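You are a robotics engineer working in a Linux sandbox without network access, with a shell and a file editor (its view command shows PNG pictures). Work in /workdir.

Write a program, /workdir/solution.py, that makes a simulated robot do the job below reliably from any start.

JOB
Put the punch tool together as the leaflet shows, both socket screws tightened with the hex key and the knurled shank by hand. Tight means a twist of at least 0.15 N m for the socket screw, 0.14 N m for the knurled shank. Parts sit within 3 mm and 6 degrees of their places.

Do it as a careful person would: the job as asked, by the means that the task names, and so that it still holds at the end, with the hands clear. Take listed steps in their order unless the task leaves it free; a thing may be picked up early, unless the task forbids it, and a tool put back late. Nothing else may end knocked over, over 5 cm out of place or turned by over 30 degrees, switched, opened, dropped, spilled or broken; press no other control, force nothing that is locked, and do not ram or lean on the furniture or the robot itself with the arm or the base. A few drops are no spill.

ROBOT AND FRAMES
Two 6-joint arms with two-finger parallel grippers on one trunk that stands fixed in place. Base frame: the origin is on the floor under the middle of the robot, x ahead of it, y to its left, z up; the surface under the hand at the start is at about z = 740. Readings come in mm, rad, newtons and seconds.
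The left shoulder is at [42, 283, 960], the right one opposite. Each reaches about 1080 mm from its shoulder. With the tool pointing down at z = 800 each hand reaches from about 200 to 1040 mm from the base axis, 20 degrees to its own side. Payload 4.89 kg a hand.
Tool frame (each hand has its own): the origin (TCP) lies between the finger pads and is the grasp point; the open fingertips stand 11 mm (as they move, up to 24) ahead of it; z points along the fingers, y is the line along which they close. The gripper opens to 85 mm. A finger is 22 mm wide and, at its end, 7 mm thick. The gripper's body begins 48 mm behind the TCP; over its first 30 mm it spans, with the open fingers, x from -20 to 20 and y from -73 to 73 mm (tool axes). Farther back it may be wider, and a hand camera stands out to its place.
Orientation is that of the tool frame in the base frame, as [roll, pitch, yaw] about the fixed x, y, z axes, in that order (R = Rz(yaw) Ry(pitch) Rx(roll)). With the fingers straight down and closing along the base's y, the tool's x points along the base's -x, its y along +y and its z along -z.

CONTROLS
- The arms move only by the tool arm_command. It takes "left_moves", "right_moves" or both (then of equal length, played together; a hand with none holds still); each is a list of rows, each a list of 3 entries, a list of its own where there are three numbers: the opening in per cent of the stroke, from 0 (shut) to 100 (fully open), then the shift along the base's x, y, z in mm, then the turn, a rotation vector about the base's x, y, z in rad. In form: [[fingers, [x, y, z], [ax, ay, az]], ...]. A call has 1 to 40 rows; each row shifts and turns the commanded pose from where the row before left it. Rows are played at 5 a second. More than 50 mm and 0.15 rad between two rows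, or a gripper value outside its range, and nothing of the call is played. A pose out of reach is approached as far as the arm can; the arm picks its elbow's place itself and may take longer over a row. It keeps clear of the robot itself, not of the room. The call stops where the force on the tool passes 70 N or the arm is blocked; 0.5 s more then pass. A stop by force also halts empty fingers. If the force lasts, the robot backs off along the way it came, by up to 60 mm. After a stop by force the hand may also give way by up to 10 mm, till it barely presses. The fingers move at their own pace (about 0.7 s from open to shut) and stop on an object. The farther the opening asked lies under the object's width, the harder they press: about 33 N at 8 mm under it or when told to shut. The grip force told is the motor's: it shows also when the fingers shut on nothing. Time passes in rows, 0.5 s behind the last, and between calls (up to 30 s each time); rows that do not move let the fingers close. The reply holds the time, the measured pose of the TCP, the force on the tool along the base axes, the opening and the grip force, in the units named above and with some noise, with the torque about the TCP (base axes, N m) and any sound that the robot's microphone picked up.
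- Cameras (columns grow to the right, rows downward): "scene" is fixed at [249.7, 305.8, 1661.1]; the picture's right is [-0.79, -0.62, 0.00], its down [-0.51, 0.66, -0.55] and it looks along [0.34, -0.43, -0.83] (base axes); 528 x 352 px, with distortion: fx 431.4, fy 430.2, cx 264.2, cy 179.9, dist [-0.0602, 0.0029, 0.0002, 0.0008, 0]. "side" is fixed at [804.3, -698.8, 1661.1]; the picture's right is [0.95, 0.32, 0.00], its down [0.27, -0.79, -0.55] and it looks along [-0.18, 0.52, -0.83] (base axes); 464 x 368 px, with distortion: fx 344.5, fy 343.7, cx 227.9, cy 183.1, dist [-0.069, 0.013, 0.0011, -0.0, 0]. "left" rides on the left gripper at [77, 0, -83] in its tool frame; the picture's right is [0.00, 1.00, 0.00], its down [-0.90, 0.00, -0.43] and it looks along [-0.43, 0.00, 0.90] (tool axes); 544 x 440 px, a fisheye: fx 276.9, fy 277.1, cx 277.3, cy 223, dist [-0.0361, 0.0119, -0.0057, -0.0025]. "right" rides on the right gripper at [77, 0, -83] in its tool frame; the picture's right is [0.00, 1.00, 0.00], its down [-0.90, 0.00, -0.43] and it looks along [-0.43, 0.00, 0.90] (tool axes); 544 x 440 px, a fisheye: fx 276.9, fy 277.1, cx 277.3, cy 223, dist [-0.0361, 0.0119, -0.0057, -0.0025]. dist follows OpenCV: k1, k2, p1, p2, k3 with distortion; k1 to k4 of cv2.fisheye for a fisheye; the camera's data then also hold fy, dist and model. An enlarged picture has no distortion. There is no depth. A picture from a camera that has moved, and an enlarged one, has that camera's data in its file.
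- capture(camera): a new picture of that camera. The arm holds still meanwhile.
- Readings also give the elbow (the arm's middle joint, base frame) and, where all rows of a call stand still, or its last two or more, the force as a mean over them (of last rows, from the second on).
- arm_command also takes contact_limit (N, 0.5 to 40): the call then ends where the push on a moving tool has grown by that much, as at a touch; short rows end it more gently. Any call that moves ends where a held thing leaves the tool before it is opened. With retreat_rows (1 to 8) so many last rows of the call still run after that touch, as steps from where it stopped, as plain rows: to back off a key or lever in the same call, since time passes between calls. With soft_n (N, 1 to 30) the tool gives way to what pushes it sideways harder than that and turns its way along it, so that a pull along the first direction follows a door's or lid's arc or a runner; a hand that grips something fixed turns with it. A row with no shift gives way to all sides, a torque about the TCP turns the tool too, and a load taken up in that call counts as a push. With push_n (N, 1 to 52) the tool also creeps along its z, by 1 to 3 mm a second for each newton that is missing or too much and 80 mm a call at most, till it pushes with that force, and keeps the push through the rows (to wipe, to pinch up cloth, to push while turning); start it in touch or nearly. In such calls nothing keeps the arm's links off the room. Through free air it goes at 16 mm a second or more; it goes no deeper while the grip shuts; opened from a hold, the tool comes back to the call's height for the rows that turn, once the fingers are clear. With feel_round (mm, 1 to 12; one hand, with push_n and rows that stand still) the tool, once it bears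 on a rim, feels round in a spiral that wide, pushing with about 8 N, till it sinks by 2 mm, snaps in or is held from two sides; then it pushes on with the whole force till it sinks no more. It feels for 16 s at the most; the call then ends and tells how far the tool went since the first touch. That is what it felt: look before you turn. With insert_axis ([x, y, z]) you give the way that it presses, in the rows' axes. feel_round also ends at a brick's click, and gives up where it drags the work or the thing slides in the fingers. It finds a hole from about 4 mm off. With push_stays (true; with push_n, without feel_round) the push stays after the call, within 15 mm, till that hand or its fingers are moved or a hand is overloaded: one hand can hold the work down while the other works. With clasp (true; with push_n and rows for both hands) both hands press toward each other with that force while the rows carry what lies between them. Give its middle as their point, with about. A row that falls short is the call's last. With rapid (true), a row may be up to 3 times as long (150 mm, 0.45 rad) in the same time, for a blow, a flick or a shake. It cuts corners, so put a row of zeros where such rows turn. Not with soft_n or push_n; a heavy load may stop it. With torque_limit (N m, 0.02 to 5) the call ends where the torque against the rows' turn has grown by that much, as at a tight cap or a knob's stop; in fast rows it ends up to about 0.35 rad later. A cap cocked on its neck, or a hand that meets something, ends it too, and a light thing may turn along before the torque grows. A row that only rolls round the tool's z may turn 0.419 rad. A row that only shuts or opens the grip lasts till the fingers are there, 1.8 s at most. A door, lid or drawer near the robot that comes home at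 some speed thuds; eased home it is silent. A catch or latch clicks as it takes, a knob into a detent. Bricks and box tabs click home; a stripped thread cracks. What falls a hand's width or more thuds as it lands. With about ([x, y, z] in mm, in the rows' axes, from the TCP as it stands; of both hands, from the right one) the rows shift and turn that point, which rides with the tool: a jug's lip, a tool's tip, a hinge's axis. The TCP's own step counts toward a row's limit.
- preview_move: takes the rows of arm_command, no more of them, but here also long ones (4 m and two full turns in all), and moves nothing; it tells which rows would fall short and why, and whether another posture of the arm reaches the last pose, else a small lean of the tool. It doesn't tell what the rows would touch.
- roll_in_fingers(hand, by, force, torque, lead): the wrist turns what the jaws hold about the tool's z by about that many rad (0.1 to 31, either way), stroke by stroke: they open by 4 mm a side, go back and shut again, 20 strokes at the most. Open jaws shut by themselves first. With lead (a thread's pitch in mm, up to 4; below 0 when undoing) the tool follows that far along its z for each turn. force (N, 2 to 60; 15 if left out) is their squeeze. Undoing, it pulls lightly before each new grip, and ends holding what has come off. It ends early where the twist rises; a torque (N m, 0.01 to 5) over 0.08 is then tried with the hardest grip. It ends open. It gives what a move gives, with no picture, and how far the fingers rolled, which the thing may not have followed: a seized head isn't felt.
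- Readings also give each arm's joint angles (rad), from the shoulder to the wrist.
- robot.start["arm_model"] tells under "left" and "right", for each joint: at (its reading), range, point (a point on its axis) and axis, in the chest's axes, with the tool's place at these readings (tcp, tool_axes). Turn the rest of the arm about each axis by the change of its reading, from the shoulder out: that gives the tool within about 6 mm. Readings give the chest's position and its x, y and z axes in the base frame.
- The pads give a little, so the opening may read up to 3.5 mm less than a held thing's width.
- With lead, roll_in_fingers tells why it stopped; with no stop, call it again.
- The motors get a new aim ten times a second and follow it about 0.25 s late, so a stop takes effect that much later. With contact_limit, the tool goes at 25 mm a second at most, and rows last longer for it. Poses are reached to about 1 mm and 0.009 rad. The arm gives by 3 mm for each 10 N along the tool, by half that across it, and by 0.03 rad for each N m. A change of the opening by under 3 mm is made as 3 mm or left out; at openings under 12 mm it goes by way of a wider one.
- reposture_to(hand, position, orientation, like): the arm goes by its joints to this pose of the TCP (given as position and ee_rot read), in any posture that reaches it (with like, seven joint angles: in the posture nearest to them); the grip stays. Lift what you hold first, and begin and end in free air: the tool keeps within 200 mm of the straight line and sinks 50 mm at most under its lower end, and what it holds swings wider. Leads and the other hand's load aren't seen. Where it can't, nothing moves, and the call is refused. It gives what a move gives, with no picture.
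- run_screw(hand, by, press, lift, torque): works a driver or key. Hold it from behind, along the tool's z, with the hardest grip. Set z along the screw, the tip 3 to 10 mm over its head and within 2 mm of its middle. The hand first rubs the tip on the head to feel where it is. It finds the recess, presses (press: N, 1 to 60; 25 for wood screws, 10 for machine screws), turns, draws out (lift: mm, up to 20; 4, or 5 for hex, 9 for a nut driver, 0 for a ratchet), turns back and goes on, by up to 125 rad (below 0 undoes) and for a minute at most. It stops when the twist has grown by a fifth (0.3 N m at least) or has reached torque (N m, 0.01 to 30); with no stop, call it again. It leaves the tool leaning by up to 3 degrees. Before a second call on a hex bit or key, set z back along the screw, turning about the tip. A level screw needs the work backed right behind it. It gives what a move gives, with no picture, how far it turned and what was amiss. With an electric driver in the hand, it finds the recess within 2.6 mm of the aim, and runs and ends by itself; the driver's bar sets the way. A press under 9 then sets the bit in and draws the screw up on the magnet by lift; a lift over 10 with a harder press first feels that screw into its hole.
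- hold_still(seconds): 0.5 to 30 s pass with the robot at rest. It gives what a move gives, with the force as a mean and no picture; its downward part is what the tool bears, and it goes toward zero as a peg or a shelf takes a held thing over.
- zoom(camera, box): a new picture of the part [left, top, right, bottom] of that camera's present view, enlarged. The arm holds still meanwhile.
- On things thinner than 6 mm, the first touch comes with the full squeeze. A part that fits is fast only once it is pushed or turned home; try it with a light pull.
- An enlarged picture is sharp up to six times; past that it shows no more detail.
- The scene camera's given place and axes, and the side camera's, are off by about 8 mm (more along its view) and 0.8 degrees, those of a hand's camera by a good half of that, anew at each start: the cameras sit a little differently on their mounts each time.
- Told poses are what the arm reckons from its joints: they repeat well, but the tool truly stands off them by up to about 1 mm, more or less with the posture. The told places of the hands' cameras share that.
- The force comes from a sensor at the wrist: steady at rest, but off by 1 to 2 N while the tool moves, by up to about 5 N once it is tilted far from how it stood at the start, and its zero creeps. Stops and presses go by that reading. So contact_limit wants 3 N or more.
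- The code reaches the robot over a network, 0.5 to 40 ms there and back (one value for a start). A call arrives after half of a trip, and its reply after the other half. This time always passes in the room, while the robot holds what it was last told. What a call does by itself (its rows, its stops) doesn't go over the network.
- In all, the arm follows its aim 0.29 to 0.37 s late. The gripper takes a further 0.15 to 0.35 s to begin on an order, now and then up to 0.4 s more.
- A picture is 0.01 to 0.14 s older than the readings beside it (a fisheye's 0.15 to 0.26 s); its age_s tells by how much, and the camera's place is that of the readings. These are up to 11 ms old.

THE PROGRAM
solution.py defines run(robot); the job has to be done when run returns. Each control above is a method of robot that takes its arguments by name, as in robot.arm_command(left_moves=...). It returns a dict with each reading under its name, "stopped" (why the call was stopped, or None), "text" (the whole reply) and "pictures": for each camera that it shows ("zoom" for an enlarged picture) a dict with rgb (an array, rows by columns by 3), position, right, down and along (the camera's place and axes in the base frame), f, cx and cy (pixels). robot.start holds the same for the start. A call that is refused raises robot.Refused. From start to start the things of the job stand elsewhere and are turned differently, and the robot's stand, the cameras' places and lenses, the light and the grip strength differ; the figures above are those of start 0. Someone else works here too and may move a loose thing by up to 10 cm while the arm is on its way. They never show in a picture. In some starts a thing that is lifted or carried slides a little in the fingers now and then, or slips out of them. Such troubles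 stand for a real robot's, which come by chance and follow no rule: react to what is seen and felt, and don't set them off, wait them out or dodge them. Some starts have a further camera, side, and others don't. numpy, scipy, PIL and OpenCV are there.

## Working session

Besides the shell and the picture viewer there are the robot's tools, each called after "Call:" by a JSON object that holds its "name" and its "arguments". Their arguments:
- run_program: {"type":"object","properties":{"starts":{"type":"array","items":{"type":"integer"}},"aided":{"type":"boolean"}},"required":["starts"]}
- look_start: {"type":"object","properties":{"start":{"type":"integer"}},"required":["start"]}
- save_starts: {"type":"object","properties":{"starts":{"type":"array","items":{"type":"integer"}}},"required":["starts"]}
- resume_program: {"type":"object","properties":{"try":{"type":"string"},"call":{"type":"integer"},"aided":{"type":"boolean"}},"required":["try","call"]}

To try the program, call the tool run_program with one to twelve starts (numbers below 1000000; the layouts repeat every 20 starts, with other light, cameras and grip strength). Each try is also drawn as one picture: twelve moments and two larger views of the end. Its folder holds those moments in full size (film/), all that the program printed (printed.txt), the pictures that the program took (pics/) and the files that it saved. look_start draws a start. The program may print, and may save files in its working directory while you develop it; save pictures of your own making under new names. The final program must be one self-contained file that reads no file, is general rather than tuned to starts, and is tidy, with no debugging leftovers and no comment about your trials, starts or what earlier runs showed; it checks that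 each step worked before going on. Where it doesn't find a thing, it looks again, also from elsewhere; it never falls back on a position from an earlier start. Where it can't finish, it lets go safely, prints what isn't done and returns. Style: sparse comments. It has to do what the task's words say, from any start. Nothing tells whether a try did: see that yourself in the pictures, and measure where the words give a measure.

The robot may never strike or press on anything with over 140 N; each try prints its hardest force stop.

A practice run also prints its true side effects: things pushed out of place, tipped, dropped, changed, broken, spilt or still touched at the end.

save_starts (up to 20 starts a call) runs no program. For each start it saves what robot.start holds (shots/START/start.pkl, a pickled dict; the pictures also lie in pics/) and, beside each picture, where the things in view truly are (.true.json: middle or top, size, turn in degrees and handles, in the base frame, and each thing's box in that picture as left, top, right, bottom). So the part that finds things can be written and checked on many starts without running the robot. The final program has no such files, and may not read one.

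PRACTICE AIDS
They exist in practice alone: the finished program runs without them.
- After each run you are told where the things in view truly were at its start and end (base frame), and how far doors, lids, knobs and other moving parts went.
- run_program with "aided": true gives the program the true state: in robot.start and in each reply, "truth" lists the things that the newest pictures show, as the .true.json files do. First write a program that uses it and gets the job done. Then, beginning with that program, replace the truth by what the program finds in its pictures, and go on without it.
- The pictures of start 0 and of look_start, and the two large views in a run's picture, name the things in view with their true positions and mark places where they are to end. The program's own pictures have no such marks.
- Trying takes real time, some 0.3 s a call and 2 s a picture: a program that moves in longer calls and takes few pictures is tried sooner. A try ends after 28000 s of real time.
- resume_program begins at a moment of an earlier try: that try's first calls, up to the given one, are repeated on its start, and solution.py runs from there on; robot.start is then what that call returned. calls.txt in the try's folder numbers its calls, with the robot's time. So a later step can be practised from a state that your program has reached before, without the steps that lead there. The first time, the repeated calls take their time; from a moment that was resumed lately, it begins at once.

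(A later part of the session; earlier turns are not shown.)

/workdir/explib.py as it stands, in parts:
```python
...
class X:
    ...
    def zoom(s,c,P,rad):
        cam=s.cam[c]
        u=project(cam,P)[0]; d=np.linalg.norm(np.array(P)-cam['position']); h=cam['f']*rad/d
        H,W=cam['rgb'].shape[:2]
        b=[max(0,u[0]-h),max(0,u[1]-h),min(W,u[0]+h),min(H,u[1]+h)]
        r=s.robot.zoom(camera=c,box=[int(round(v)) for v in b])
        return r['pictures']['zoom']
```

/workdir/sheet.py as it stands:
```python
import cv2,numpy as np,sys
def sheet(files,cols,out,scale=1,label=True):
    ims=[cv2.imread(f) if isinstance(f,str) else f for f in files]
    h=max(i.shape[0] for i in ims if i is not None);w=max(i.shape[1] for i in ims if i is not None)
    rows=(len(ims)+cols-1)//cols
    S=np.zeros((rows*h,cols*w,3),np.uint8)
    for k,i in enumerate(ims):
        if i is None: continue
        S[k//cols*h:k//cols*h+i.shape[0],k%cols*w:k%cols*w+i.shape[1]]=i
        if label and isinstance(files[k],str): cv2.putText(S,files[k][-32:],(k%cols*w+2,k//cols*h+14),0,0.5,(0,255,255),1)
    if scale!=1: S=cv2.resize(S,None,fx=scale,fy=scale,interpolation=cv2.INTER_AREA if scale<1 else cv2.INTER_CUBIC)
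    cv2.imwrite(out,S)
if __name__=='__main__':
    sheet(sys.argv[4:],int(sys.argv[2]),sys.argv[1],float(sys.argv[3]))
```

Call:
{"name": "run_program", "arguments": {"starts": [20,22,25,26,27,28,31,33,35,36,37,39], "aided": true}}

```text
start 20: the program ran to its end; ended at 58 s after 55 calls; force stops 0; side effects: none; picture: runs/007_start20/film.png
truly, at the start (base frame, mm): stripper plate middle [845.0, 180.0, 749.0], turned 64.0 degrees; punch bar middle [701.0, -429.0, 766.0], turned -87.0 degrees; head plate middle [762.0, -430.0, 769.0], turned -90.0 degrees; guide pillar middle [715.0, 190.0, 809.0], turned -90.0 degrees; dowel pin middle [665.0, 190.0, 773.0], turned -90.0 degrees; die button middle [461.0, -83.0, 752.0], turned 170.0 degrees; die spring middle [400.0, -408.0, 760.0], turned 86.0 degrees; guide bush middle [758.0, -243.0, 752.0], turned -33.0 degrees; round punch middle [750.0, -9.0, 765.0], turned -62.0 degrees; guide pillar middle [715.0, 140.0, 809.0], turned -90.0 degrees; dowel pin middle [665.0, 140.0, 773.0], turned -90.0 degrees; die button middle [586.0, -328.0, 752.0], turned -8.0 degrees; die spring middle [733.0, -176.0, 760.0], turned -19.0 degrees; guide bush middle [512.0, -476.0, 752.0], turned 11.0 degrees; round punch middle [714.0, -75.0, 765.0], turned 80.0 degrees; socket screw middle [672.0, -8.0, 752.0], turned -69.0 degrees
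truly, at the end (base frame, mm): stripper plate middle [845.0, 180.0, 749.0], turned 64.0 degrees; punch bar middle [701.0, -429.0, 766.0], turned -87.0 degrees; head plate middle [762.0, -430.0, 769.0], turned -90.0 degrees; guide pillar middle [715.0, 190.0, 809.0], turned -90.0 degrees; dowel pin middle [665.0, 190.0, 773.0], turned -90.0 degrees; die button middle [461.0, -83.0, 752.0], turned 170.0 degrees; die spring middle [400.0, -408.0, 760.0], turned 86.0 degrees; guide bush middle [758.0, -243.0, 752.0], turned -33.0 degrees; round punch middle [750.0, -9.0, 765.0], turned -62.0 degrees; guide pillar middle [715.0, 140.0, 809.0], turned -90.0 degrees; dowel pin middle [665.0, 140.0, 773.0], turned -90.0 degrees; die button middle [586.0, -328.0, 752.0], turned -8.0 degrees; die spring middle [733.0, -176.0, 760.0], turned -19.0 degrees; guide bush middle [512.0, -476.0, 752.0], turned 11.0 degrees; round punch middle [714.0, -75.0, 765.0], turned 80.0 degrees; socket screw middle [672.0, -8.0, 752.0], turned -69.0 degrees

start 22: the program ran to its end; ended at 57 s after 55 calls; force stops 0; side effects: none; picture: runs/007_start22/film.png
truly, at the start (base frame, mm): stripper plate middle [441.0, 2.0, 749.0], turned 149.0 degrees; punch bar middle [698.0, -430.0, 766.0], turned -90.0 degrees; head plate middle [753.0, -431.0, 769.0], turned -87.0 degrees; guide pillar middle [715.0, 190.0, 809.0], turned -90.0 degrees; dowel pin middle [665.0, 190.0, 773.0], turned -90.0 degrees; die button middle [595.0, -312.0, 752.0], turned 54.0 degrees; die spring middle [754.0, -145.0, 760.0], turned -45.0 degrees; guide bush middle [435.0, -414.0, 752.0], turned -83.0 degrees; round punch middle [798.0, 58.0, 765.0], turned 42.0 degrees;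 guide pillar middle [715.0, 140.0, 809.0], turned -90.0 degrees; dowel pin middle [665.0, 140.0, 773.0], turned -90.0 degrees; die button middle [561.0, -433.0, 752.0], turned 85.0 degrees; die spring middle [702.0, -197.0, 760.0], turned -47.0 degrees; guide bush middle [465.0, -178.0, 752.0], turned 18.0 degrees; round punch middle [798.0, -46.0, 765.0], turned 146.0 degrees; socket screw middle [670.0, 7.0, 757.0], turned -125.0 degrees
truly, at the end (base frame, mm): stripper plate middle [441.0, 2.0, 749.0], turned 149.0 degrees; punch bar middle [698.0, -430.0, 766.0], turned -90.0 degrees; head plate middle [753.0, -431.0, 769.0], turned -87.0 degrees; guide pillar middle [715.0, 190.0, 809.0], turned -90.0 degrees; dowel pin middle [665.0, 190.0, 773.0], turned -90.0 degrees; die button middle [595.0, -312.0, 752.0], turned 54.0 degrees; die spring middle [754.0, -145.0, 760.0], turned -45.0 degrees; guide bush middle [435.0, -414.0, 752.0], turned -83.0 degrees; round punch middle [798.0, 58.0, 765.0], turned 42.0 degrees; guide pillar middle [715.0, 140.0, 809.0], turned -90.0 degrees; dowel pin middle [665.0, 140.0, 773.0], turned -90.0 degrees; die button middle [561.0, -433.0, 752.0], turned 85.0 degrees; die spring middle [702.0, -197.0, 760.0], turned -47.0 degrees; guide bush middle [465.0, -178.0, 752.0], turned 18.0 degrees; round punch middle [798.0, -46.0, 765.0], turned 146.0 degrees; socket screw middle [670.0, 7.0, 757.0], turned -125.0 degrees

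start 25: the program ran to its end; ended at 56 s after 55 calls; force stops 0; side effects: none; picture: runs/007_start25/film.png
truly, at the start (base frame, mm): stripper plate middle [303.0, 5.0, 749.0], turned -127.0 degrees; punch bar middle [648.0, -430.0, 766.0], turned -90.0 degrees; head plate middle [712.0, -430.0, 769.0], turned -90.0 degrees; guide pillar middle [665.0, 190.0, 809.0], turned -90.0 degrees; dowel pin middle [615.0, 190.0, 773.0], turned -90.0 degrees; die button middle [643.0, -133.0, 752.0], turned 94.0 degrees; die spring middle [483.0, 3.0, 760.0], turned 115.0 degrees; guide bush middle [334.0, -208.0, 752.0], turned -161.0 degrees; round punch middle [706.0, 56.0, 765.0], turned -80.0 degrees; guide pillar middle [665.0, 140.0, 809.0], turned -90.0 degrees; dowel pin middle [615.0, 140.0, 773.0], turned -90.0 degrees; die button middle [715.0, -215.0, 752.0], turned -168.0 degrees; die spring middle [401.0, -159.0, 760.0], turned 173.0 degrees; guide bush middle [492.0, -374.0, 752.0], turned -87.0 degrees; round punch middle [702.0, 26.0, 765.0], turned -105.0 degrees; socket screw middle [615.0, 90.0, 771.0], turned -90.0 degrees
truly, at the end (base frame, mm): stripper plate middle [303.0, 5.0, 749.0], turned -127.0 degrees; punch bar middle [648.0, -430.0, 766.0], turned -90.0 degrees; head plate middle [712.0, -430.0, 769.0], turned -90.0 degrees; guide pillar middle [665.0, 190.0, 809.0], turned -90.0 degrees; dowel pin middle [615.0, 190.0, 773.0], turned -90.0 degrees; die button middle [643.0, -133.0, 752.0], turned 94.0 degrees; die spring middle [483.0, 3.0, 760.0], turned 115.0 degrees; guide bush middle [334.0, -208.0, 752.0], turned -161.0 degrees; round punch middle [706.0, 56.0, 765.0], turned -80.0 degrees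; guide pillar middle [665.0, 140.0, 809.0], turned -90.0 degrees; dowel pin middle [615.0, 140.0, 773.0], turned -90.0 degrees; die button middle [715.0, -215.0, 752.0], turned -168.0 degrees; die spring middle [401.0, -159.0, 760.0], turned 173.0 degrees; guide bush middle [492.0, -374.0, 752.0], turned -87.0 degrees; round punch middle [702.0, 26.0, 765.0], turned -105.0 degrees; socket screw middle [615.0, 90.0, 771.0], turned -90.0 degrees

start 26: the program ran to its end; ended at 58 s after 55 calls; force stops 0; side effects: none; picture: runs/007_start26/film.png
truly, at the start (base frame, mm): stripper plate middle [468.0, -74.0, 749.0], turned 125.0 degrees; punch bar middle [707.0, -432.0, 766.0], turned -94.0 degrees; head plate middle [762.0, -430.0, 769.0], turned -90.0 degrees; guide pillar middle [715.0, 190.0, 809.0], turned -90.0 degrees; dowel pin middle [665.0, 190.0, 773.0], turned -90.0 degrees; die button middle [512.0, -206.0, 752.0], turned -35.0 degrees; die spring middle [767.0, -78.0, 760.0], turned 50.0 degrees; guide bush middle [481.0, -327.0, 752.0], turned -137.0 degrees; round punch middle [761.0, 45.0, 765.0], turned -115.0 degrees; guide pillar middle [715.0, 140.0, 809.0], turned -90.0 degrees; dowel pin middle [665.0, 140.0, 773.0], turned -90.0 degrees; die button middle [813.0, -223.0, 752.0], turned -166.0 degrees; die spring middle [703.0, -208.0, 760.0], turned -13.0 degrees; guide bush middle [527.0, -520.0, 752.0], turned -38.0 degrees; round punch middle [830.0, 29.0, 765.0], turned -41.0 degrees; socket screw middle [665.0, 90.0, 771.0], turned -90.0 degrees
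truly, at the end (base frame, mm): stripper plate middle [468.0, -74.0, 749.0], turned 125.0 degrees; punch bar middle [707.0, -432.0, 766.0], turned -94.0 degrees; head plate middle [762.0, -430.0, 769.0], turned -90.0 degrees; guide pillar middle [715.0, 190.0, 809.0], turned -90.0 degrees; dowel pin middle [665.0, 190.0, 773.0], turned -90.0 degrees; die button middle [512.0, -206.0, 752.0], turned -35.0 degrees; die spring middle [767.0, -78.0, 760.0], turned 50.0 degrees; guide bush middle [481.0, -327.0, 752.0], turned -137.0 degrees; round punch middle [761.0, 45.0, 765.0], turned -115.0 degrees; guide pillar middle [715.0, 140.0, 809.0], turned -90.0 degrees; dowel pin middle [665.0, 140.0, 773.0], turned -90.0 degrees; die button middle [813.0, -223.0, 752.0], turned -166.0 degrees; die spring middle [703.0, -208.0, 760.0], turned -13.0 degrees; guide bush middle [527.0, -520.0, 752.0], turned -38.0 degrees; round punch middle [830.0, 29.0, 765.0], turned -41.0 degrees; socket screw middle [665.0, 90.0, 771.0], turned -90.0 degrees

start 27: the program ran to its end; ended at 56 s after 55 calls; force stops 0; side effects: none; picture: runs/007_start27/film.png
truly, at the start (base frame, mm): stripper plate middle [458.0, 190.0, 749.0], turned 162.0 degrees; punch bar middle [708.0, -333.0, 766.0], turned -89.0 degrees; head plate middle [762.0, -330.0, 769.0], turned -90.0 degrees; guide pillar middle [715.0, 290.0, 809.0], turned -90.0 degrees; dowel pin middle [665.0, 290.0, 773.0], turned -90.0 degrees; die button middle [435.0, -244.0, 752.0], turned 62.0 degrees; die spring middle [786.0, -128.0, 760.0], turned 32.0 degrees; guide bush middle [908.0, -326.0, 752.0], turned 8.0 degrees; round punch middle [788.0, 208.0, 765.0], turned 161.0 degrees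; guide pillar middle [715.0, 240.0, 809.0], turned -90.0 degrees; dowel pin middle [665.0, 240.0, 773.0], turned -90.0 degrees; die button middle [693.0, -461.0, 752.0], turned 157.0 degrees; die spring middle [739.0, -469.0, 760.0], turned 52.0 degrees; guide bush middle [507.0, -398.0, 752.0], turned -2.0 degrees; round punch middle [809.0, 170.0, 765.0], turned 67.0 degrees; socket screw middle [623.0, 212.0, 745.0], turned 177.0 degrees
truly, at the end (base frame, mm): stripper plate middle [458.0, 190.0, 749.0], turned 162.0 degrees; punch bar middle [708.0, -333.0, 766.0], turned -89.0 degrees; head plate middle [762.0, -330.0, 769.0], turned -90.0 degrees; guide pillar middle [715.0, 290.0, 809.0], turned -90.0 degrees; dowel pin middle [665.0, 290.0, 773.0], turned -90.0 degrees; die button middle [435.0, -244.0, 752.0], turned 62.0 degrees; die spring middle [786.0, -128.0, 760.0], turned 32.0 degrees; guide bush middle [908.0, -326.0, 752.0], turned 8.0 degrees; round punch middle [788.0, 208.0, 765.0], turned 161.0 degrees; guide pillar middle [715.0, 240.0, 809.0], turned -90.0 degrees; dowel pin middle [665.0, 240.0, 773.0], turned -90.0 degrees; die button middle [693.0, -461.0, 752.0], turned 157.0 degrees; die spring middle [739.0, -469.0, 760.0], turned 52.0 degrees; guide bush middle [507.0, -398.0, 752.0], turned -2.0 degrees; round punch middle [809.0, 170.0, 765.0], turned 67.0 degrees; socket screw middle [623.0, 212.0, 745.0], turned 177.0 degrees

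start 28: the program ran to its end; ended at 55 s after 55 calls; force stops 0; side effects: none; picture: runs/007_start28/film.png
truly, at the start (base frame, mm): stripper plate middle [681.0, -90.0, 749.0], turned -107.0 degrees; punch bar middle [648.0, -280.0, 766.0], turned -90.0 degrees; head plate middle [699.0, -280.0, 769.0], turned -92.0 degrees; guide pillar middle [665.0, 340.0, 809.0], turned -90.0 degrees; dowel pin middle [615.0, 340.0, 773.0], turned -90.0 degrees; die button middle [715.0, 14.0, 752.0], turned 136.0 degrees; die spring middle [472.0, -350.0, 760.0], turned 94.0 degrees; guide bush middle [397.0, 3.0, 752.0], turned -176.0 degrees; round punch middle [760.0, 266.0, 765.0], turned 138.0 degrees; guide pillar middle [665.0, 290.0, 809.0], turned -90.0 degrees; dowel pin middle [615.0, 290.0, 773.0], turned -90.0 degrees; die button middle [545.0, 145.0, 752.0], turned 158.0 degrees; die spring middle [561.0, -291.0, 760.0], turned -92.0 degrees; guide bush middle [783.0, -262.0, 752.0], turned 51.0 degrees; round punch middle [748.0, 220.0, 765.0], turned -74.0 degrees; socket screw middle [705.0, 267.0, 745.0], turned 115.0 degrees
truly, at the end (base frame, mm): stripper plate middle [681.0, -90.0, 749.0], turned -107.0 degrees; punch bar middle [648.0, -280.0, 766.0], turned -90.0 degrees; head plate middle [699.0, -280.0, 769.0], turned -92.0 degrees; guide pillar middle [665.0, 340.0, 809.0], turned -90.0 degrees; dowel pin middle [615.0, 340.0, 773.0], turned -90.0 degrees; die button middle [715.0, 14.0, 752.0], turned 136.0 degrees; die spring middle [472.0, -350.0, 760.0], turned 94.0 degrees; guide bush middle [397.0, 3.0, 752.0], turned -176.0 degrees; round punch middle [760.0, 266.0, 765.0], turned 138.0 degrees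; guide pillar middle [665.0, 290.0, 809.0], turned -90.0 degrees; dowel pin middle [615.0, 290.0, 773.0], turned -90.0 degrees; die button middle [545.0, 145.0, 752.0], turned 158.0 degrees; die spring middle [561.0, -291.0, 760.0], turned -92.0 degrees; guide bush middle [783.0, -262.0, 752.0], turned 51.0 degrees; round punch middle [748.0, 220.0, 765.0], turned -74.0 degrees; socket screw middle [705.0, 267.0, 745.0], turned 115.0 degrees

start 31: the program ran to its end; ended at 55 s after 55 calls; force stops 0; side effects: none; picture: runs/007_start31/film.png
truly, at the start (base frame, mm): stripper plate middle [523.0, 243.0, 749.0], turned -136.0 degrees; punch bar middle [716.0, -330.0, 766.0], turned -90.0 degrees; head plate middle [762.0, -330.0, 769.0], turned -90.0 degrees; guide pillar middle [715.0, 290.0, 809.0], turned -90.0 degrees; dowel pin middle [665.0, 290.0, 773.0], turned -90.0 degrees; die button middle [733.0, -12.0, 752.0], turned -119.0 degrees; die spring middle [789.0, -19.0, 760.0], turned 147.0 degrees; guide bush middle [740.0, -82.0, 752.0], turned -175.0 degrees; round punch middle [754.0, 240.0, 765.0], turned 107.0 degrees; guide pillar middle [715.0, 240.0, 809.0], turned -90.0 degrees; dowel pin middle [665.0, 240.0, 773.0], turned -90.0 degrees; die button middle [538.0, -335.0, 752.0], turned -173.0 degrees; die spring middle [799.0, -174.0, 760.0], turned 21.0 degrees; guide bush middle [609.0, -350.0, 752.0], turned 154.0 degrees; round punch middle [775.0, 197.0, 765.0], turned 171.0 degrees; socket screw middle [611.0, 247.0, 745.0], turned 178.0 degrees
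truly, at the end (base frame, mm): stripper plate middle [523.0, 243.0, 749.0], turned -136.0 degrees; punch bar middle [716.0, -330.0, 766.0], turned -90.0 degrees; head plate middle [762.0, -330.0, 769.0], turned -90.0 degrees; guide pillar middle [715.0, 290.0, 809.0], turned -90.0 degrees; die button middle [733.0, -12.0, 752.0], turned -119.0 degrees; die spring middle [789.0, -19.0, 760.0], turned 147.0 degrees; guide bush middle [740.0, -82.0, 752.0], turned -175.0 degrees; round punch middle [754.0, 240.0, 765.0], turned 107.0 degrees; guide pillar middle [715.0, 240.0, 809.0], turned -90.0 degrees; dowel pin middle [665.0, 240.0, 773.0], turned -90.0 degrees; die button middle [538.0, -335.0, 752.0], turned -173.0 degrees; die spring middle [799.0, -174.0, 760.0], turned 21.0 degrees; guide bush middle [609.0, -350.0, 752.0], turned 154.0 degrees; round punch middle [775.0, 197.0, 765.0], turned 171.0 degrees; socket screw middle [611.0, 247.0, 745.0], turned 178.0 degrees; socket screw middle [633.0, 149.0, 745.0], turned 123.0 degrees

start 33: the program ran to its end; ended at 55 s after 55 calls; force stops 0; side effects: none; picture: runs/007_start33/film.png
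truly, at the start (base frame, mm): stripper plate middle [616.0, 193.0, 749.0], turned -116.0 degrees; punch bar middle [748.0, -280.0, 766.0], turned -90.0 degrees; head plate middle [808.0, -280.0, 769.0], turned -94.0 degrees; guide pillar middle [765.0, 340.0, 809.0], turned -90.0 degrees; dowel pin middle [715.0, 340.0, 773.0], turned -90.0 degrees; die button middle [741.0, -130.0, 752.0], turned 163.0 degrees; die spring middle [516.0, -70.0, 760.0], turned 138.0 degrees; guide bush middle [659.0, -233.0, 752.0], turned 171.0 degrees; round punch middle [841.0, 229.0, 765.0], turned 59.0 degrees; guide pillar middle [765.0, 290.0, 809.0], turned -90.0 degrees; dowel pin middle [715.0, 290.0, 773.0], turned -90.0 degrees; die button middle [759.0, -424.0, 752.0], turned 66.0 degrees; die spring middle [573.0, -323.0, 760.0], turned -113.0 degrees; guide bush middle [633.0, -160.0, 752.0], turned -151.0 degrees; round punch middle [753.0, 91.0, 765.0], turned 57.0 degrees; socket screw middle [715.0, 240.0, 771.0], turned -90.0 degrees
truly, at the end (base frame, mm): stripper plate middle [616.0, 193.0, 749.0], turned -116.0 degrees; punch bar middle [748.0, -280.0, 766.0], turned -90.0 degrees; head plate middle [808.0, -280.0, 769.0], turned -94.0 degrees; guide pillar middle [765.0, 340.0, 809.0], turned -90.0 degrees; dowel pin middle [715.0, 340.0, 773.0], turned -90.0 degrees; die button middle [741.0, -130.0, 752.0], turned 163.0 degrees; die spring middle [516.0, -70.0, 760.0], turned 138.0 degrees; guide bush middle [659.0, -233.0, 752.0], turned 171.0 degrees; round punch middle [841.0, 229.0, 765.0], turned 59.0 degrees; guide pillar middle [765.0, 290.0, 809.0], turned -90.0 degrees; dowel pin middle [715.0, 290.0, 773.0], turned -90.0 degrees; die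 button middle [759.0, -424.0, 752.0], turned 66.0 degrees; die spring middle [573.0, -323.0, 760.0], turned -113.0 degrees; guide bush middle [633.0, -160.0, 752.0], turned -151.0 degrees; round punch middle [753.0, 91.0, 765.0], turned 57.0 degrees; socket screw middle [715.0, 240.0, 771.0], turned -90.0 degrees

start 35: the program ran to its end; ended at 56 s after 55 calls; force stops 0; side effects: none; picture: runs/007_start35/film.png
truly, at the start (base frame, mm): stripper plate middle [332.0, -79.0, 749.0], turned -21.0 degrees; punch bar middle [648.0, -430.0, 766.0], turned -90.0 degrees; head plate middle [712.0, -430.0, 769.0], turned -90.0 degrees; guide pillar middle [665.0, 190.0, 809.0], turned -90.0 degrees; dowel pin middle [615.0, 190.0, 773.0], turned -90.0 degrees; die button middle [506.0, -449.0, 752.0], turned -117.0 degrees; die spring middle [667.0, -125.0, 760.0], turned 177.0 degrees; guide bush middle [877.0, -389.0, 752.0], turned -41.0 degrees; round punch middle [741.0, 68.0, 765.0], turned -91.0 degrees; guide pillar middle [665.0, 140.0, 809.0], turned -90.0 degrees; dowel pin middle [615.0, 140.0, 773.0], turned -90.0 degrees; die button middle [705.0, -209.0, 752.0], turned -64.0 degrees; die spring middle [528.0, -500.0, 760.0], turned -78.0 degrees; guide bush middle [416.0, -561.0, 752.0], turned 103.0 degrees; round punch middle [698.0, -41.0, 765.0], turned -143.0 degrees; socket screw middle [615.0, 90.0, 771.0], turned -90.0 degrees
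truly, at the end (base frame, mm): stripper plate middle [332.0, -79.0, 749.0], turned -21.0 degrees; punch bar middle [648.0, -430.0, 766.0], turned -90.0 degrees; head plate middle [712.0, -430.0, 769.0], turned -90.0 degrees; guide pillar middle [665.0, 190.0, 809.0], turned -90.0 degrees; die button middle [506.0, -449.0, 752.0], turned -117.0 degrees; die spring middle [667.0, -125.0, 760.0], turned 177.0 degrees; guide bush middle [877.0, -389.0, 752.0], turned -41.0 degrees; round punch middle [741.0, 68.0, 765.0], turned -91.0 degrees; guide pillar middle [665.0, 140.0, 809.0], turned -90.0 degrees; dowel pin middle [615.0, 140.0, 773.0], turned -90.0 degrees; die button middle [705.0, -209.0, 752.0], turned -64.0 degrees; die spring middle [528.0, -500.0, 760.0], turned -78.0 degrees; guide bush middle [416.0, -561.0, 752.0], turned 103.0 degrees; round punch middle [698.0, -41.0, 765.0], turned -143.0 degrees; socket screw middle [615.0, 90.0, 771.0], turned -90.0 degrees; socket screw middle [663.0, -45.0, 745.0], turned 48.0 degrees

start 36: the program ran to its end; ended at 53 s after 55 calls; force stops 0; side effects: none; picture: runs/007_start36/film.png
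truly, at the start (base frame, mm): stripper plate middle [442.0, 119.0, 749.0], turned 71.0 degrees; punch bar middle [698.0, -330.0, 766.0], turned -90.0 degrees; head plate middle [752.0, -333.0, 769.0], turned -91.0 degrees; guide pillar middle [715.0, 290.0, 809.0], turned -90.0 degrees; dowel pin middle [665.0, 290.0, 773.0], turned -90.0 degrees; die button middle [482.0, -132.0, 752.0], turned -4.0 degrees; die spring middle [635.0, -414.0, 760.0], turned 54.0 degrees; guide bush middle [482.0, 17.0, 752.0], turned -63.0 degrees; round punch middle [742.0, 175.0, 765.0], turned 69.0 degrees; guide pillar middle [715.0, 240.0, 809.0], turned -90.0 degrees; dowel pin middle [665.0, 240.0, 773.0], turned -90.0 degrees; die button middle [688.0, -23.0, 752.0], turned 121.0 degrees; die spring middle [443.0, -424.0, 760.0], turned -174.0 degrees; guide bush middle [619.0, -357.0, 752.0], turned 95.0 degrees; round punch middle [736.0, 40.0, 765.0], turned -71.0 degrees; socket screw middle [621.0, 170.0, 745.0], turned 12.0 degrees
truly, at the end (base frame, mm): stripper plate middle [442.0, 119.0, 749.0], turned 71.0 degrees; punch bar middle [698.0, -330.0, 766.0], turned -90.0 degrees; head plate middle [752.0, -333.0, 769.0], turned -91.0 degrees; guide pillar middle [715.0, 290.0, 809.0], turned -90.0 degrees; dowel pin middle [665.0, 290.0, 773.0], turned -90.0 degrees; die button middle [482.0, -132.0, 752.0], turned -4.0 degrees; die spring middle [635.0, -414.0, 760.0], turned 54.0 degrees; guide bush middle [482.0, 17.0, 752.0], turned -63.0 degrees; round punch middle [742.0, 175.0, 765.0], turned 69.0 degrees; guide pillar middle [715.0, 240.0, 809.0], turned -90.0 degrees; dowel pin middle [665.0, 240.0, 773.0], turned -90.0 degrees; die button middle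 [688.0, -23.0, 752.0], turned 121.0 degrees; die spring middle [443.0, -424.0, 760.0], turned -174.0 degrees; guide bush middle [619.0, -357.0, 752.0], turned 95.0 degrees; round punch middle [736.0, 40.0, 765.0], turned -71.0 degrees; socket screw middle [621.0, 170.0, 745.0], turned 12.0 degrees

start 37: the program ran to its end; ended at 58 s after 55 calls; force stops 0; side effects: none; picture: runs/007_start37/film.png
truly, at the start (base frame, mm): stripper plate middle [417.0, 11.0, 749.0], turned 67.0 degrees; punch bar middle [657.0, -379.0, 766.0], turned -86.0 degrees; head plate middle [712.0, -380.0, 769.0], turned -90.0 degrees; guide pillar middle [665.0, 240.0, 809.0], turned -90.0 degrees; dowel pin middle [615.0, 240.0, 773.0], turned -90.0 degrees; die button middle [466.0, -521.0, 752.0], turned 0.0 degrees; die spring middle [644.0, -223.0, 760.0], turned 147.0 degrees; guide bush middle [472.0, -380.0, 752.0], turned -136.0 degrees; round punch middle [734.0, 184.0, 765.0], turned 2.0 degrees; guide pillar middle [665.0, 190.0, 809.0], turned -90.0 degrees; dowel pin middle [615.0, 190.0, 773.0], turned -90.0 degrees; die button middle [394.0, -101.0, 752.0], turned -72.0 degrees; die spring middle [641.0, -46.0, 760.0], turned 133.0 degrees; guide bush middle [457.0, -126.0, 752.0], turned -47.0 degrees; round punch middle [695.0, 68.0, 765.0], turned -137.0 degrees; socket screw middle [584.0, 141.0, 745.0], turned -4.0 degrees
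truly, at the end (base frame, mm): stripper plate middle [417.0, 11.0, 749.0], turned 67.0 degrees; punch bar middle [657.0, -379.0, 766.0], turned -86.0 degrees; head plate middle [712.0, -380.0, 769.0], turned -90.0 degrees; guide pillar middle [665.0, 240.0, 809.0], turned -90.0 degrees; dowel pin middle [615.0, 240.0, 773.0], turned -90.0 degrees; die button middle [466.0, -521.0, 752.0], turned 0.0 degrees; die spring middle [644.0, -223.0, 760.0], turned 147.0 degrees; guide bush middle [472.0, -380.0, 752.0], turned -136.0 degrees; round punch middle [734.0, 184.0, 765.0], turned 2.0 degrees; guide pillar middle [665.0, 190.0, 809.0], turned -90.0 degrees; dowel pin middle [615.0, 190.0, 773.0], turned -90.0 degrees; die button middle [394.0, -101.0, 752.0], turned -72.0 degrees; die spring middle [641.0, -46.0, 760.0], turned 133.0 degrees; guide bush middle [457.0, -126.0, 752.0], turned -47.0 degrees; round punch middle [695.0, 68.0, 765.0], turned -137.0 degrees; socket screw middle [584.0, 141.0, 745.0], turned -4.0 degrees

start 39: the program ran to its end; ended at 55 s after 55 calls; force stops 0; side effects: none; picture: runs/007_start39/film.png
truly, at the start (base frame, mm): stripper plate middle [480.0, 41.0, 749.0], turned 115.0 degrees; punch bar middle [698.0, -330.0, 766.0], turned -90.0 degrees; head plate middle [762.0, -330.0, 769.0], turned -90.0 degrees; guide pillar middle [715.0, 290.0, 809.0], turned -90.0 degrees; dowel pin middle [665.0, 290.0, 773.0], turned -90.0 degrees; die button middle [697.0, -34.0, 752.0], turned 141.0 degrees; die spring middle [602.0, 139.0, 760.0], turned -8.0 degrees; guide bush middle [696.0, -476.0, 752.0], turned 161.0 degrees; round punch middle [784.0, 174.0, 765.0], turned -47.0 degrees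; guide pillar middle [715.0, 240.0, 809.0], turned -90.0 degrees; dowel pin middle [665.0, 240.0, 773.0], turned -90.0 degrees; die button middle [622.0, -254.0, 752.0], turned 130.0 degrees; die spring middle [579.0, -347.0, 760.0], turned 117.0 degrees; guide bush middle [770.0, -128.0, 752.0], turned -83.0 degrees; round punch middle [697.0, 66.0, 746.0], turned 16.0 degrees; socket screw middle [632.0, 198.0, 745.0], turned 165.0 degrees
truly, at the end (base frame, mm): stripper plate middle [480.0, 41.0, 749.0], turned 115.0 degrees; punch bar middle [698.0, -330.0, 766.0], turned -90.0 degrees; head plate middle [762.0, -330.0, 769.0], turned -90.0 degrees; guide pillar middle [715.0, 290.0, 809.0], turned -90.0 degrees; die button middle [697.0, -34.0, 752.0], turned 141.0 degrees; die spring middle [602.0, 139.0, 760.0], turned -8.0 degrees; guide bush middle [696.0, -476.0, 752.0], turned 161.0 degrees; round punch middle [784.0, 174.0, 765.0], turned -47.0 degrees; guide pillar middle [715.0, 240.0, 809.0], turned -90.0 degrees; dowel pin middle [665.0, 240.0, 773.0], turned -90.0 degrees; die button middle [622.0, -254.0, 752.0], turned 130.0 degrees; die spring middle [579.0, -347.0, 760.0], turned 117.0 degrees; guide bush middle [770.0, -128.0, 752.0], turned -83.0 degrees; round punch middle [697.0, 66.0, 746.0], turned 16.0 degrees; socket screw middle [632.0, 198.0, 745.0], turned 165.0 degrees; socket screw middle [637.0, 97.0, 752.0], turned -140.0 degrees
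```

```bash
df -h /workdir | tail -1; du -sh /workdir/runs
```

```text
/dev/vda        252G  1.8G   80G   3% /
338M	/workdir/runs
```

```bash
mkdir -p /workdir/src; cd /workdir; cat > src/a_geometry.py <<'E'
"""Assembles the punch tool. Lengths are in mm, angles in rad, poses are 4 x 4 matrices."""
import itertools

import cv2
import numpy as np
from numpy.linalg import inv, norm
from scipy import fft
from scipy.spatial.transform import Rotation

PI = np.pi
X, Y, Z = np.eye(3)
HANDS = ('left', 'right')
TABLE = 740.0


# ---------------------------------------------------------------- geometry

def pose(place=(0, 0, 0), turn=(0, 0, 0)):
    T = np.eye(4)
    T[:3, :3] = cv2.Rodrigues(np.array(turn, float))[0]
    T[:3, 3] = place
    return T


def apply(T, points):
    return np.asarray(points, float) @ T[:3, :3].T + T[:3, 3]


def unit(v):
    return v / (norm(v, axis=-1, keepdims=True) + 1e-12)


def frame(place, z, x=X):
    """The pose with this z axis whose x axis is nearest to x."""
    z = unit(np.asarray(z, float))
    y = np.cross(z, x)
    y = unit(y if norm(y) > 1e-6 else np.cross(z, np.roll(x, 1)))
    T = pose(place)
    T[:3, :3] = np.c_[np.cross(y, z), y, z]
    return T


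def turn_between(A, B):
    return Rotation.from_matrix(B[:3, :3] @ A[:3, :3].T).as_rotvec()


def turned_about(point, turn):
    return pose(point, turn) @ pose(-np.asarray(point, float))


def heading(angle):
    return np.array([np.cos(angle), np.sin(angle), 0.0])


def angle_between(a, b):
    return np.arctan2(norm(np.cross(a, b)), a @ b)


def steps(a, b, step):
    n = max(1, int(round(abs(b - a) / step)))
    return a + (b - a) * (np.arange(n) + 0.5) / n


def outside(q):
    return norm(np.maximum(q, 0), axis=-1) + np.minimum(q.max(-1), 0)


class Box:
    def __init__(self, low, high, at=None):
        self.half = (np.array(high, float) - low) / 2
        self.at = (pose() if at is None else at) @ pose(low + self.half)
        self.back = inv(self.at)

    def distance(self, points):
        return outside(abs(apply(self.back, points)) - self.half)

    def edges(self, eye, step):
        points, tangents = [], []
        for i, a, b in itertools.product(range(3), (-1, 1), (-1, 1)):
            along = np.eye(3)[i]
            s = steps(-self.half[i], self.half[i], 2.5 * step)[:, None]
            points.append(np.roll([0, a, b], i) * self.half + s * along)
            tangents.append(0 * s + along)
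        return apply(self.at, np.vstack(points)), np.vstack(tangents) @ self.at[:3, :3].T


class Cylinder:
    """Along z. A negative chamfer flares outward, as at the mouth of a hole."""

    def __init__(self, radius, low, high, chamfer=0.0, at=None):
        self.radius, self.low, self.high, self.chamfer = radius, low, high, chamfer
        self.half = np.array([radius, radius, (high - low) / 2])
        self.at = (pose() if at is None else at) @ pose(Z * (low + high) / 2)
        self.back = inv(self.at)

    def distance(self, points):
        p = apply(self.back, points)
        side = np.hypot(p[..., 0], p[..., 1]) - self.radius
        end = abs(p[..., 2]) - self.half[2]
        if self.chamfer < 0:
            return np.maximum(np.minimum(side, (side - end + self.chamfer) * 0.707), end - 2)
        plain = outside(np.stack([side, end], -1))
        return np.maximum(plain, (side + end + self.chamfer) * 0.707)

    def edges(self, eye, step):
        r, h, c = self.radius, self.half[2], self.chamfer
        rings = [(r - c, h), (r, h - abs(c))] if abs(c) > 0.35 else [(r - c / 2, h - abs(c) / 2)]
        t = steps(0, 2 * PI, min(0.3, step / r))
        out, along = np.c_[np.cos(t), np.sin(t), 0 * t], np.c_[-np.sin(t), np.cos(t), 0 * t]
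        points = [out * radius + Z * z * side for radius, z in rings for side in (-1, 1)]
        tangents = [along] * len(points)
        e = apply(self.back, eye)
        if c >= 0 and norm(e[:2]) > r:
            s = steps(c - h, h - c, step)[:, None]
            for side in (-1, 1):
                angle = np.arctan2(e[1], e[0]) + side * np.arccos(r / norm(e[:2]))
                points.append(r * heading(angle) + s * Z)
                tangents.append(0 * s + Z)
        return apply(self.at, np.vstack(points)), np.vstack(tangents) @ self.at[:3, :3].T


def hole(radius, low, high, x=0.0, y=0.0, chamfer=0.01):
    return Cylinder(radius, low, high, -chamfer, pose((x, y, 0)))


class Shape:
    def __init__(self, name, solids, holes=(), colour=None):
        self.name, self.solids, self.holes, self.colour = name, solids, list(holes), colour
        signs = np.array(list(itertools.product((-1, 1), repeat=3)))
        self.corners = [apply(s.at, signs * s.half) for s in solids]
        self.low, self.high = np.min(self.corners, (0, 1)), np.max(self.corners, (0, 1))
        self.middle = (self.low + self.high) / 2
        self.size = self.high - self.low
        self.round = all(isinstance(s, Cylinder) and s.at[2, 2] == 1 for s in solids)
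        self.step = float(np.clip(norm(self.size) / 60, 0.8, 1.5))

    def distance(self, points, hollow=False):
        d = np.min([s.distance(points) for s in self.solids], 0)
        for h in self.holes if hollow else ():
            d = np.maximum(d, -h.distance(points))
        return d

    def outline(self, eye, step=None):
        """Points on the edges that show from the eye, with their tangents and weights."""
        found = [s.edges(eye, step or self.step) for s in self.solids + self.holes]
        points, tangents = (np.vstack(v) for v in zip(*found))
        sight = unit(eye - points)
        rays = points[:, None] + sight[:, None] * np.geomspace(0.5, 60, 14)[:, None]
        seen = self.distance(rays, hollow=True).min(1) > -0.03
        return points[seen], tangents[seen], norm(np.cross(sight, tangents), axis=1)[seen]
E
cat > src/b_parts.py <<'E'


# ---------------------------------------------------------------- the parts

def pair(radius, low, high, x, y, chamfer=0.01):
    return [hole(radius, low, high, x, side * y, chamfer) for side in (-1, 1)]


BASE = Shape('base', [Box((-42, -105, 0), (42, 105, 28))],
             pair(8.15, 6, 28, -8, 82, 1) + pair(10.15, 14, 28, -8, 48, 1)
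             + pair(4.15, 14, 28, 20, 48, 1) + pair(4.15, 14, 28, 20, 18, 1), 'grey')
DOWEL = Shape('dowel pin', [Cylinder(4, 0, 38, 1)], colour='steel')
BUTTON = Shape('die button', [Cylinder(10, 0, 24, 1)], [hole(4.7, 0, 24)], 'black')
STRIPPER = Shape('stripper plate', [Box((-27, -62, 13), (27, 62, 19)), Box((1, -62, 0), (27, 62, 13))],
                 pair(4.5, 13, 19, -14, 48) + pair(4.5, 0, 19, 14, 48) + pair(4.5, 0, 19, 14, 18), 'black')
SCREW = Shape('socket screw', [Cylinder(3.9, 0, 27, 0.3), Cylinder(6.5, 27, 35, 0.3)], [hole(3.3, 30, 35)], 'black')
PILLAR = Shape('guide pillar', [Cylinder(8, 0, 110, 2)], colour='steel')
SPRING = Shape('die spring', [Cylinder(13, 0, 41)], [hole(8.8, 0, 41)], 'red')
BUSH = Shape('guide bush', [Cylinder(14, 0, 4, 0.3), Cylinder(11, 4, 24, 0.3)], [hole(8.3, 0, 24)], 'gold')
BAR = Shape('punch bar', [Box((-15, -100, 0), (15, 100, 12))],
            pair(11.3, 0, 12, 0, 82, 1) + pair(4.3, 0, 12, 0, 48, 1), 'steel')
PUNCH = Shape('round punch', [Cylinder(4, 0, 43), Cylinder(7, 43, 50, 0.3)], colour='gold')
HEAD = Shape('head plate', [Box((-15, -100, 0), (15, 100, 8)), Cylinder(5, 8, 19, 1)], pair(8.5, 0, 8, 0, 82), 'blue')
SHANK = Shape('knurled shank', [Cylinder(13, 0, 34, 1.5)], colour='steel')
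RACK = Shape('rack', [Box((-45, -100, 0), (45, 100, 34)), Box((-45, -114, 0), (45, 114, 12))],
             [hole(5, 14, 34, x, y) for x in (-25, 25) for y in (-75, -25, 25, 75) if min(x, y) < 0]
             + [hole(9, 14, 34, 25, y) for y in (25, 75)])
E
cat > src/c_vision.py <<'E'


# ---------------------------------------------------------------- pictures

def sample(image, pixels):
    flat = pixels.reshape(-1, pixels.shape[-2], 2).astype(np.float32)
    values = cv2.remap(image, flat, None, cv2.INTER_LINEAR)
    return values.reshape(pixels.shape[:-1] + image.shape[2:])


def blur(image, sigma):
    return cv2.GaussianBlur(image, (0, 0), sigma)


def doubled(normals):
    """Directions at twice their angle, so that light-to-dark equals dark-to-light."""
    a, b = normals[..., 0], normals[..., 1]
    return np.stack([a * a - b * b, 2 * a * b], -1)


class View:
    """A picture from a hand camera; mount holds that camera's measured offset."""

    def __init__(self, picture, mount, screens=()):
        self.rgb = np.asarray(picture['rgb'])
        self.told = pose(picture['position'])
        axes = np.c_[picture['right'], picture['down'], picture['along']]
        self.told[:3, :3] = Rotation.from_matrix(axes).as_matrix()
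        self.focal = np.array([picture['f'], picture.get('fy', picture['f'])], float)
        self.centre = np.array([picture['cx'], picture['cy']], float)
        self.fisheye = picture['dist'] if picture.get('model') == 'fisheye' else None
        self.mount, self.screens, self.fields = mount, list(screens), {}

    @property
    def camera(self):
        return self.told @ pose(self.mount[:3], self.mount[3:])

    @property
    def eye(self):
        return self.camera[:3, 3]

    def project(self, points):
        p = apply(inv(self.camera), points)
        if self.fisheye is None:
            return p[..., :2] / np.maximum(p[..., 2:], 1) * self.focal + self.centre
        r = norm(p[..., :2], axis=-1, keepdims=True) + 1e-9
        t = np.minimum(np.arctan2(r, p[..., 2:]), 1.4)
        bent = t * np.polyval([*self.fisheye[::-1], 1], t * t)
        return p[..., :2] / r * bent * self.focal + self.centre

    def scale(self, point):
        """Pixels for each mm at that point."""
        side = unit(np.cross(point - self.eye, self.camera[:3, 1]))
        return norm(self.project(point + side) - self.project(point))

    def shows(self, points, others=()):
        pixels = self.project(points)
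        seen = ((pixels > 3) & (pixels < np.array(self.rgb.shape[1::-1]) - 4)).all(-1)
        along = np.linspace(0.02, 0.8, 50)[:, None]
        rays = points[:, None] + (self.eye - points)[:, None] * along
        width = norm(points - points.mean(0), axis=1).max() + 3
        for shape, at in itertools.chain(self.screens, others):
            back = inv(at)
            near = shape.distance(apply(back, rays.mean(0))) < width
            if near.any():
                seen &= shape.distance(apply(back, rays[:, near]), hollow=True).min(1) > -0.3
        return seen

    def field(self, sigma=0.0):
        """Edge direction (doubled) times a saturating edge strength, smoothed by sigma pixels."""
        if 0 not in self.fields:
            image = blur(self.rgb.astype(np.float32), 1.0 if self.fisheye is None else 0.6)
            level = 8 * (blur(image, 8) + 15)
            gx, gy = cv2.Sobel(image, -1, 1, 0) / level, cv2.Sobel(image, -1, 0, 1) / level
            xx, yy, xy = (gx * gx).mean(2), (gy * gy).mean(2), (gx * gy).mean(2)
            size = np.sqrt(xx + yy)
            self.fields[0] = np.dstack([xx - yy, 2 * xy]) / (size * (size + 0.025) + 4e-4)[..., None]
        key = round(2 * sigma) / 2
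        if key not in self.fields:
            self.fields[key] = blur(self.fields[0], key)
        return self.fields[key]

    def trace(self, shape, at, others=None, step=None):
        """The shape's visible edges: points in its own frame, pixels, normals and weights."""
        local, tangents, weights = shape.outline(apply(inv(at), self.eye), step)
        if others is not None and len(local):
            seen = self.shows(apply(at, local), others)
            local, tangents, weights = local[seen], tangents[seen], weights[seen]
        pixels = self.project(apply(at, local))
        along = unit(self.project(apply(at, local + 0.1 * tangents)) - pixels)
        return local, pixels, along[:, ::-1] * [1, -1], weights


def nearest_edges(view, pixels, normals, reach):
    """How far along each normal the best edge lies, and how clear it is."""
    step = max(0.5, reach / 10)
    offsets = np.arange(-20, 21) * step
    field = sample(view.field(step / 2 if step > 1 else 0), pixels[:, None] + normals[:, None] * offsets[:, None])
    answer = np.maximum((field * doubled(normals)[:, None]).sum(-1), 0)
    a, b, c = answer[:, :-2], answer[:, 1:-1], answer[:, 2:]
    worth = b * (b >= a) * (b > c) * np.exp(-0.5 * (offsets[1:-1] / reach) ** 2)
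    best = np.arange(len(pixels)), worth.argmax(1)
    fine = (a[best] - c[best]) / (2 * (a[best] - 2 * b[best] + c[best]) - 1e-9)
    return offsets[1:-1][best[1]] + step * np.clip(fine, -1, 1), worth[best]


def refine(shape, start, views, spread, reach=2.0, others=(), axes=None, mount=None, slack=0.25):
    """Fits a pose to the edges in the views; returns it with the share of edges that agree.

    spread holds the expected error of start along and about the given axes. With mount,
    the camera's offset is fitted too, in place."""
    axes = pose(apply(start, shape.middle)) if axes is None else axes
    inner = inv(axes) @ start
    origin = np.zeros(6) if mount is None else mount.copy()
    sigma = np.r_[spread, [] if mount is None else [5, 5, 5, 0.012, 0.012, 0.012]]
    n = len(sigma)
    q = np.zeros(n + 2 * len(views))
    scales = [v.scale(apply(start, shape.middle)) for v in views]

    def posed(q):
        d = q[:n] * sigma
        if mount is not None:
            mount[:] = origin + d[6:]
        return axes @ pose(d[:3], d[3:6]) @ inner

    score = 0.0
    for stage in np.geomspace(reach, 0.35, 3 if reach < 3 else 5):
        traces = [v.trace(shape, posed(q), others) for v in views]
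        for _ in range(4):
            H, g, agree, total = np.eye(len(q)), -q.copy(), 0.0, 10.0
            for k, (view, scale, (local, _, normals, weights)) in enumerate(zip(views, scales, traces)):
                if len(local) < 5:
                    continue
                own = slice(n + 2 * k, n + 2 * k + 2)
                J = np.zeros((len(local), len(q)))
                nudged = [view.project(apply(posed(q + 1e-3 * e), local)) for e in np.eye(len(q))[:n]]
                pixels = view.project(apply(posed(q), local))
                J[:, :n] = ((np.array(nudged) - pixels) * normals).sum(-1).T / (1e-3 * scale)
                J[:, own] = normals * slack
                width = max(stage * scale, 1.2)
                gap, clear = nearest_edges(view, pixels + q[own] * slack * scale, normals, width)
                w = weights * clear * min(1.0, 60 / weights.sum()) / (0.8 * width / scale) ** 2
                H += J.T @ (J * w[:, None])
                g += J.T @ (w * gap / scale)
                agree, total = agree + weights @ clear, total + weights.sum()
            q += np.linalg.solve(H, g)
            score = agree / total
    return posed(q), score
E
cat > dev.py <<'E'
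import json,glob,cv2,pickle,sys,time,numpy as np
from sheet import sheet
np.set_printoptions(precision=2,suppress=True,linewidth=170)
for _f in sorted(glob.glob('/workdir/src/[a-y]_*.py')): exec(compile(open(_f).read(),_f,'exec'))
def load(f):
    c=json.load(open(f[:-3]+'json'))
    c={k:(np.array(v) if isinstance(v,list) else v) for k,v in c.items()}
    c['rgb']=cv2.imread(f)[:,:,::-1].copy(); c['file']=f
    return c
def truth(s):
    seen={}
    for f in glob.glob(f'/workdir/shots/{s%20}/pics/*.true.json'):
        for t in json.load(open(f))['things']:
            t.pop('box',None); seen[(t['name'],tuple(t['centre']))]=t
    return [seen[k] for k in sorted(seen)]
def overlay(v,items,crop=True,size=400,gamma=0.75):
    us=[v.trace(s,T,())[1] for s,T in items];U=np.vstack(us)
    if crop and len(U):
        c=(U.max(0)+U.min(0))/2;w=(U.max(0)-U.min(0)).max()*1.2+20
    else: c=np.array(v.rgb.shape[1::-1])/2;w=v.rgb.shape[1]
    k=size/w;M=np.array([[k,0,size/2-k*c[0]],[0,k,size/2-k*c[1]]])
    im=cv2.warpAffine((255*(v.rgb[:,:,::-1]/255.)**gamma).astype(np.uint8),M,(size,size),flags=cv2.INTER_CUBIC)
    for u in U@M[:,:2].T+M[:,2]:
        i,j=np.round(u).astype(int)
        if 0<=i<size and 0<=j<size: im[j,i]=(0,255,0)
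    return im
def show(T): return '%s z%s x%s'%(T[:3,3].round(2),np.array2string(T[:3,2],precision=3),np.array2string(T[:3,0],precision=3))
E
cat > t1.py <<'E'
from dev import *
log=pickle.load(open('runs/006_start3/cal.pkl','rb'))
M={}
for h in ('right','left'):
  for sel in ((2,3,4,5),range(8)):
    m=np.zeros(6);t=time.time()
    vs=[View(z,m) for k,l in enumerate([l for l in log if l[0]==h]) if k in sel for z in l[4]]
    T,s=refine(BASE,pose((608,-130,740)),vs,[8,8,5,.002,.002,.03],6,mount=m)
    print(h,m[:3],m[3:]*1000,show(T),s,time.time()-t)
  M[h]=m
pickle.dump(M,open('mount3.pkl','wb'))
for d in sorted(glob.glob('runs/007*'))[:6]:
    s=int(d.split('start')[1]);dw=[t['centre'] for t in truth(s) if t['name']=='dowel pin']
    B=np.array([dw[0][0]-57,min(v[1] for v in dw)-320,740.])
    fs=sorted(glob.glob(d+'/pics/*zoom.png'))
    for k in (0,4):
        m=np.zeros(6);vs=[View(load(f),m) for f in fs[k:k+4]]
        T,sc=refine(BASE,pose(B),vs,[8,8,5,.002,.002,.03],6,mount=m)
        print(s,m[:3],m[3:]*1000,T[:3,3]-B,T[1,0].round(4),round(sc,2))
E
python3 t1.py
```

```text
right [-1.15 -1.44  3.51] [ 0.16 -0.3  -2.77] [ 607.59 -131.16  739.72] z[0.001 0.001 1.   ] x[ 1.    -0.002 -0.001] 0.21016259034954252 0.7612991333007812
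right [-1.21 -0.66  3.46] [ 3.24  0.11 -3.52] [ 607.57 -131.21  739.8 ] z[0.002 0.001 1.   ] x[ 1.    -0.001 -0.002] 0.20118574212574228 1.4970128536224365
left [ 0.21 -0.93  1.82] [-5.48 -3.94 -8.52] [ 605.75 -130.38  739.53] z[0. 0. 1.] x[ 1.  0. -0.] 0.19661753441229496 0.7261092662811279
left [ 0.6  -0.77  1.97] [-5.16 -5.61 -8.45] [ 605.79 -130.37  739.67] z[ 0. -0.  1.] x[ 1.    -0.001 -0.   ] 0.18554053368775372 1.4566795825958252
20 [-4.43 -1.2   4.38] [-9.54 -5.17 -4.86] [-0.6  -1.53  0.14] -0.0093 0.23
20 [1.06 1.04 6.25] [-13.11   3.56   0.01] [-2.08 -1.59  0.15] -0.0062 0.22
22 [1.95 0.98 2.08] [11.11  2.35  4.02] [-0.59 -1.97 -0.18] -0.001 0.22
22 [ 0.5   5.28 -0.98] [0.15 0.16 2.29] [ 0.39 -2.8  -0.79] -0.0 0.23
25 [-0.04 -2.53  2.59] [-4.3   0.76 -0.59] [-1.04 -1.82 -0.33] -0.0044 0.23
25 [-1.86 -3.94  2.14] [14.29  3.39  0.76] [ 0.78 -2.43  0.06] -0.0018 0.24
26 [-0.34  3.66 -6.58] [9.76 0.89 1.13] [-0.87 -1.96 -0.67] 0.0038 0.22
26 [-0.95  3.16 -1.28] [10.44  5.58 -1.64] [-1.13 -3.49 -1.08] -0.0025 0.24
27 [ 4.93 -5.49  1.38] [-0.93  4.13 -7.81] [-0.5   0.2  -5.29] 0.004 0.17
27 [ -1.21  -1.71 -11.21] [ 8.78  0.81 -7.38] [ 0.63 -1.21 -1.05] -0.0109 0.26
28 [-1.95  3.29  1.2 ] [10.86  4.04 -3.26] [-1.   -1.44 -0.51] -0.0071 0.24
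28 [ 3.63 -0.37 -2.26] [15.62 -0.27  2.83] [-0.93 -2.07 -0.89] -0.0041 0.24
```

```bash
cd /workdir; ls . src; cat > t2.py <<'E'
from dev import *
log=pickle.load(open('runs/006_start3/cal.pkl','rb'))
m=np.zeros(6)
vs=[View(z,m) for k,l in enumerate([l for l in log if l[0]=='right']) if k in (2,3,4,5) for z in l[4]]
T,s=refine(BASE,pose((608,-130,740)),vs,[8,8,5,.002,.002,.03],6,mount=m)
for i in range(3):
    T,s=refine(BASE,T,vs,[8,8,5,.002,.002,.03],1,mount=m);print(m[:3],m[3:]*1000,show(T),s)
out=[overlay(v,[(BASE,T)],False,544) for v in vs[::2]]
for v in vs[:4:2]: out.append(cv2.cvtColor((norm(v.field(),axis=2)*255).astype(np.uint8),cv2.COLOR_GRAY2BGR))
sheet(out,3,'/tmp/a.png')
E
python3 t2.py
```

```text
.:
cal0.py
dev.py
explib.py
leaflet.png
mount3.pkl
pics
runs
sheet.py
shots
solution.py
src
start0
t1.py

src:
a_geometry.py
b_parts.py
c_vision.py
[-1.41 -1.51  3.52] [ 0.14  0.76 -2.38] [ 607.52 -130.94  739.65] z[0.002 0.001 1.   ] x[ 1.    -0.003 -0.002] 0.21149993391532737
[-2.19 -1.55  3.8 ] [ 0.19  5.17 -3.48] [ 607.53 -130.58  739.66] z[0.003 0.001 1.   ] x[ 1.     0.001 -0.003] 0.21505472026403444
[-1.79 -1.23  4.2 ] [ 1.94  3.29 -3.8 ] [ 607.58 -130.03  739.76] z[0.004 0.002 1.   ] x[ 1.     0.001 -0.004] 0.2454002667855374
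```

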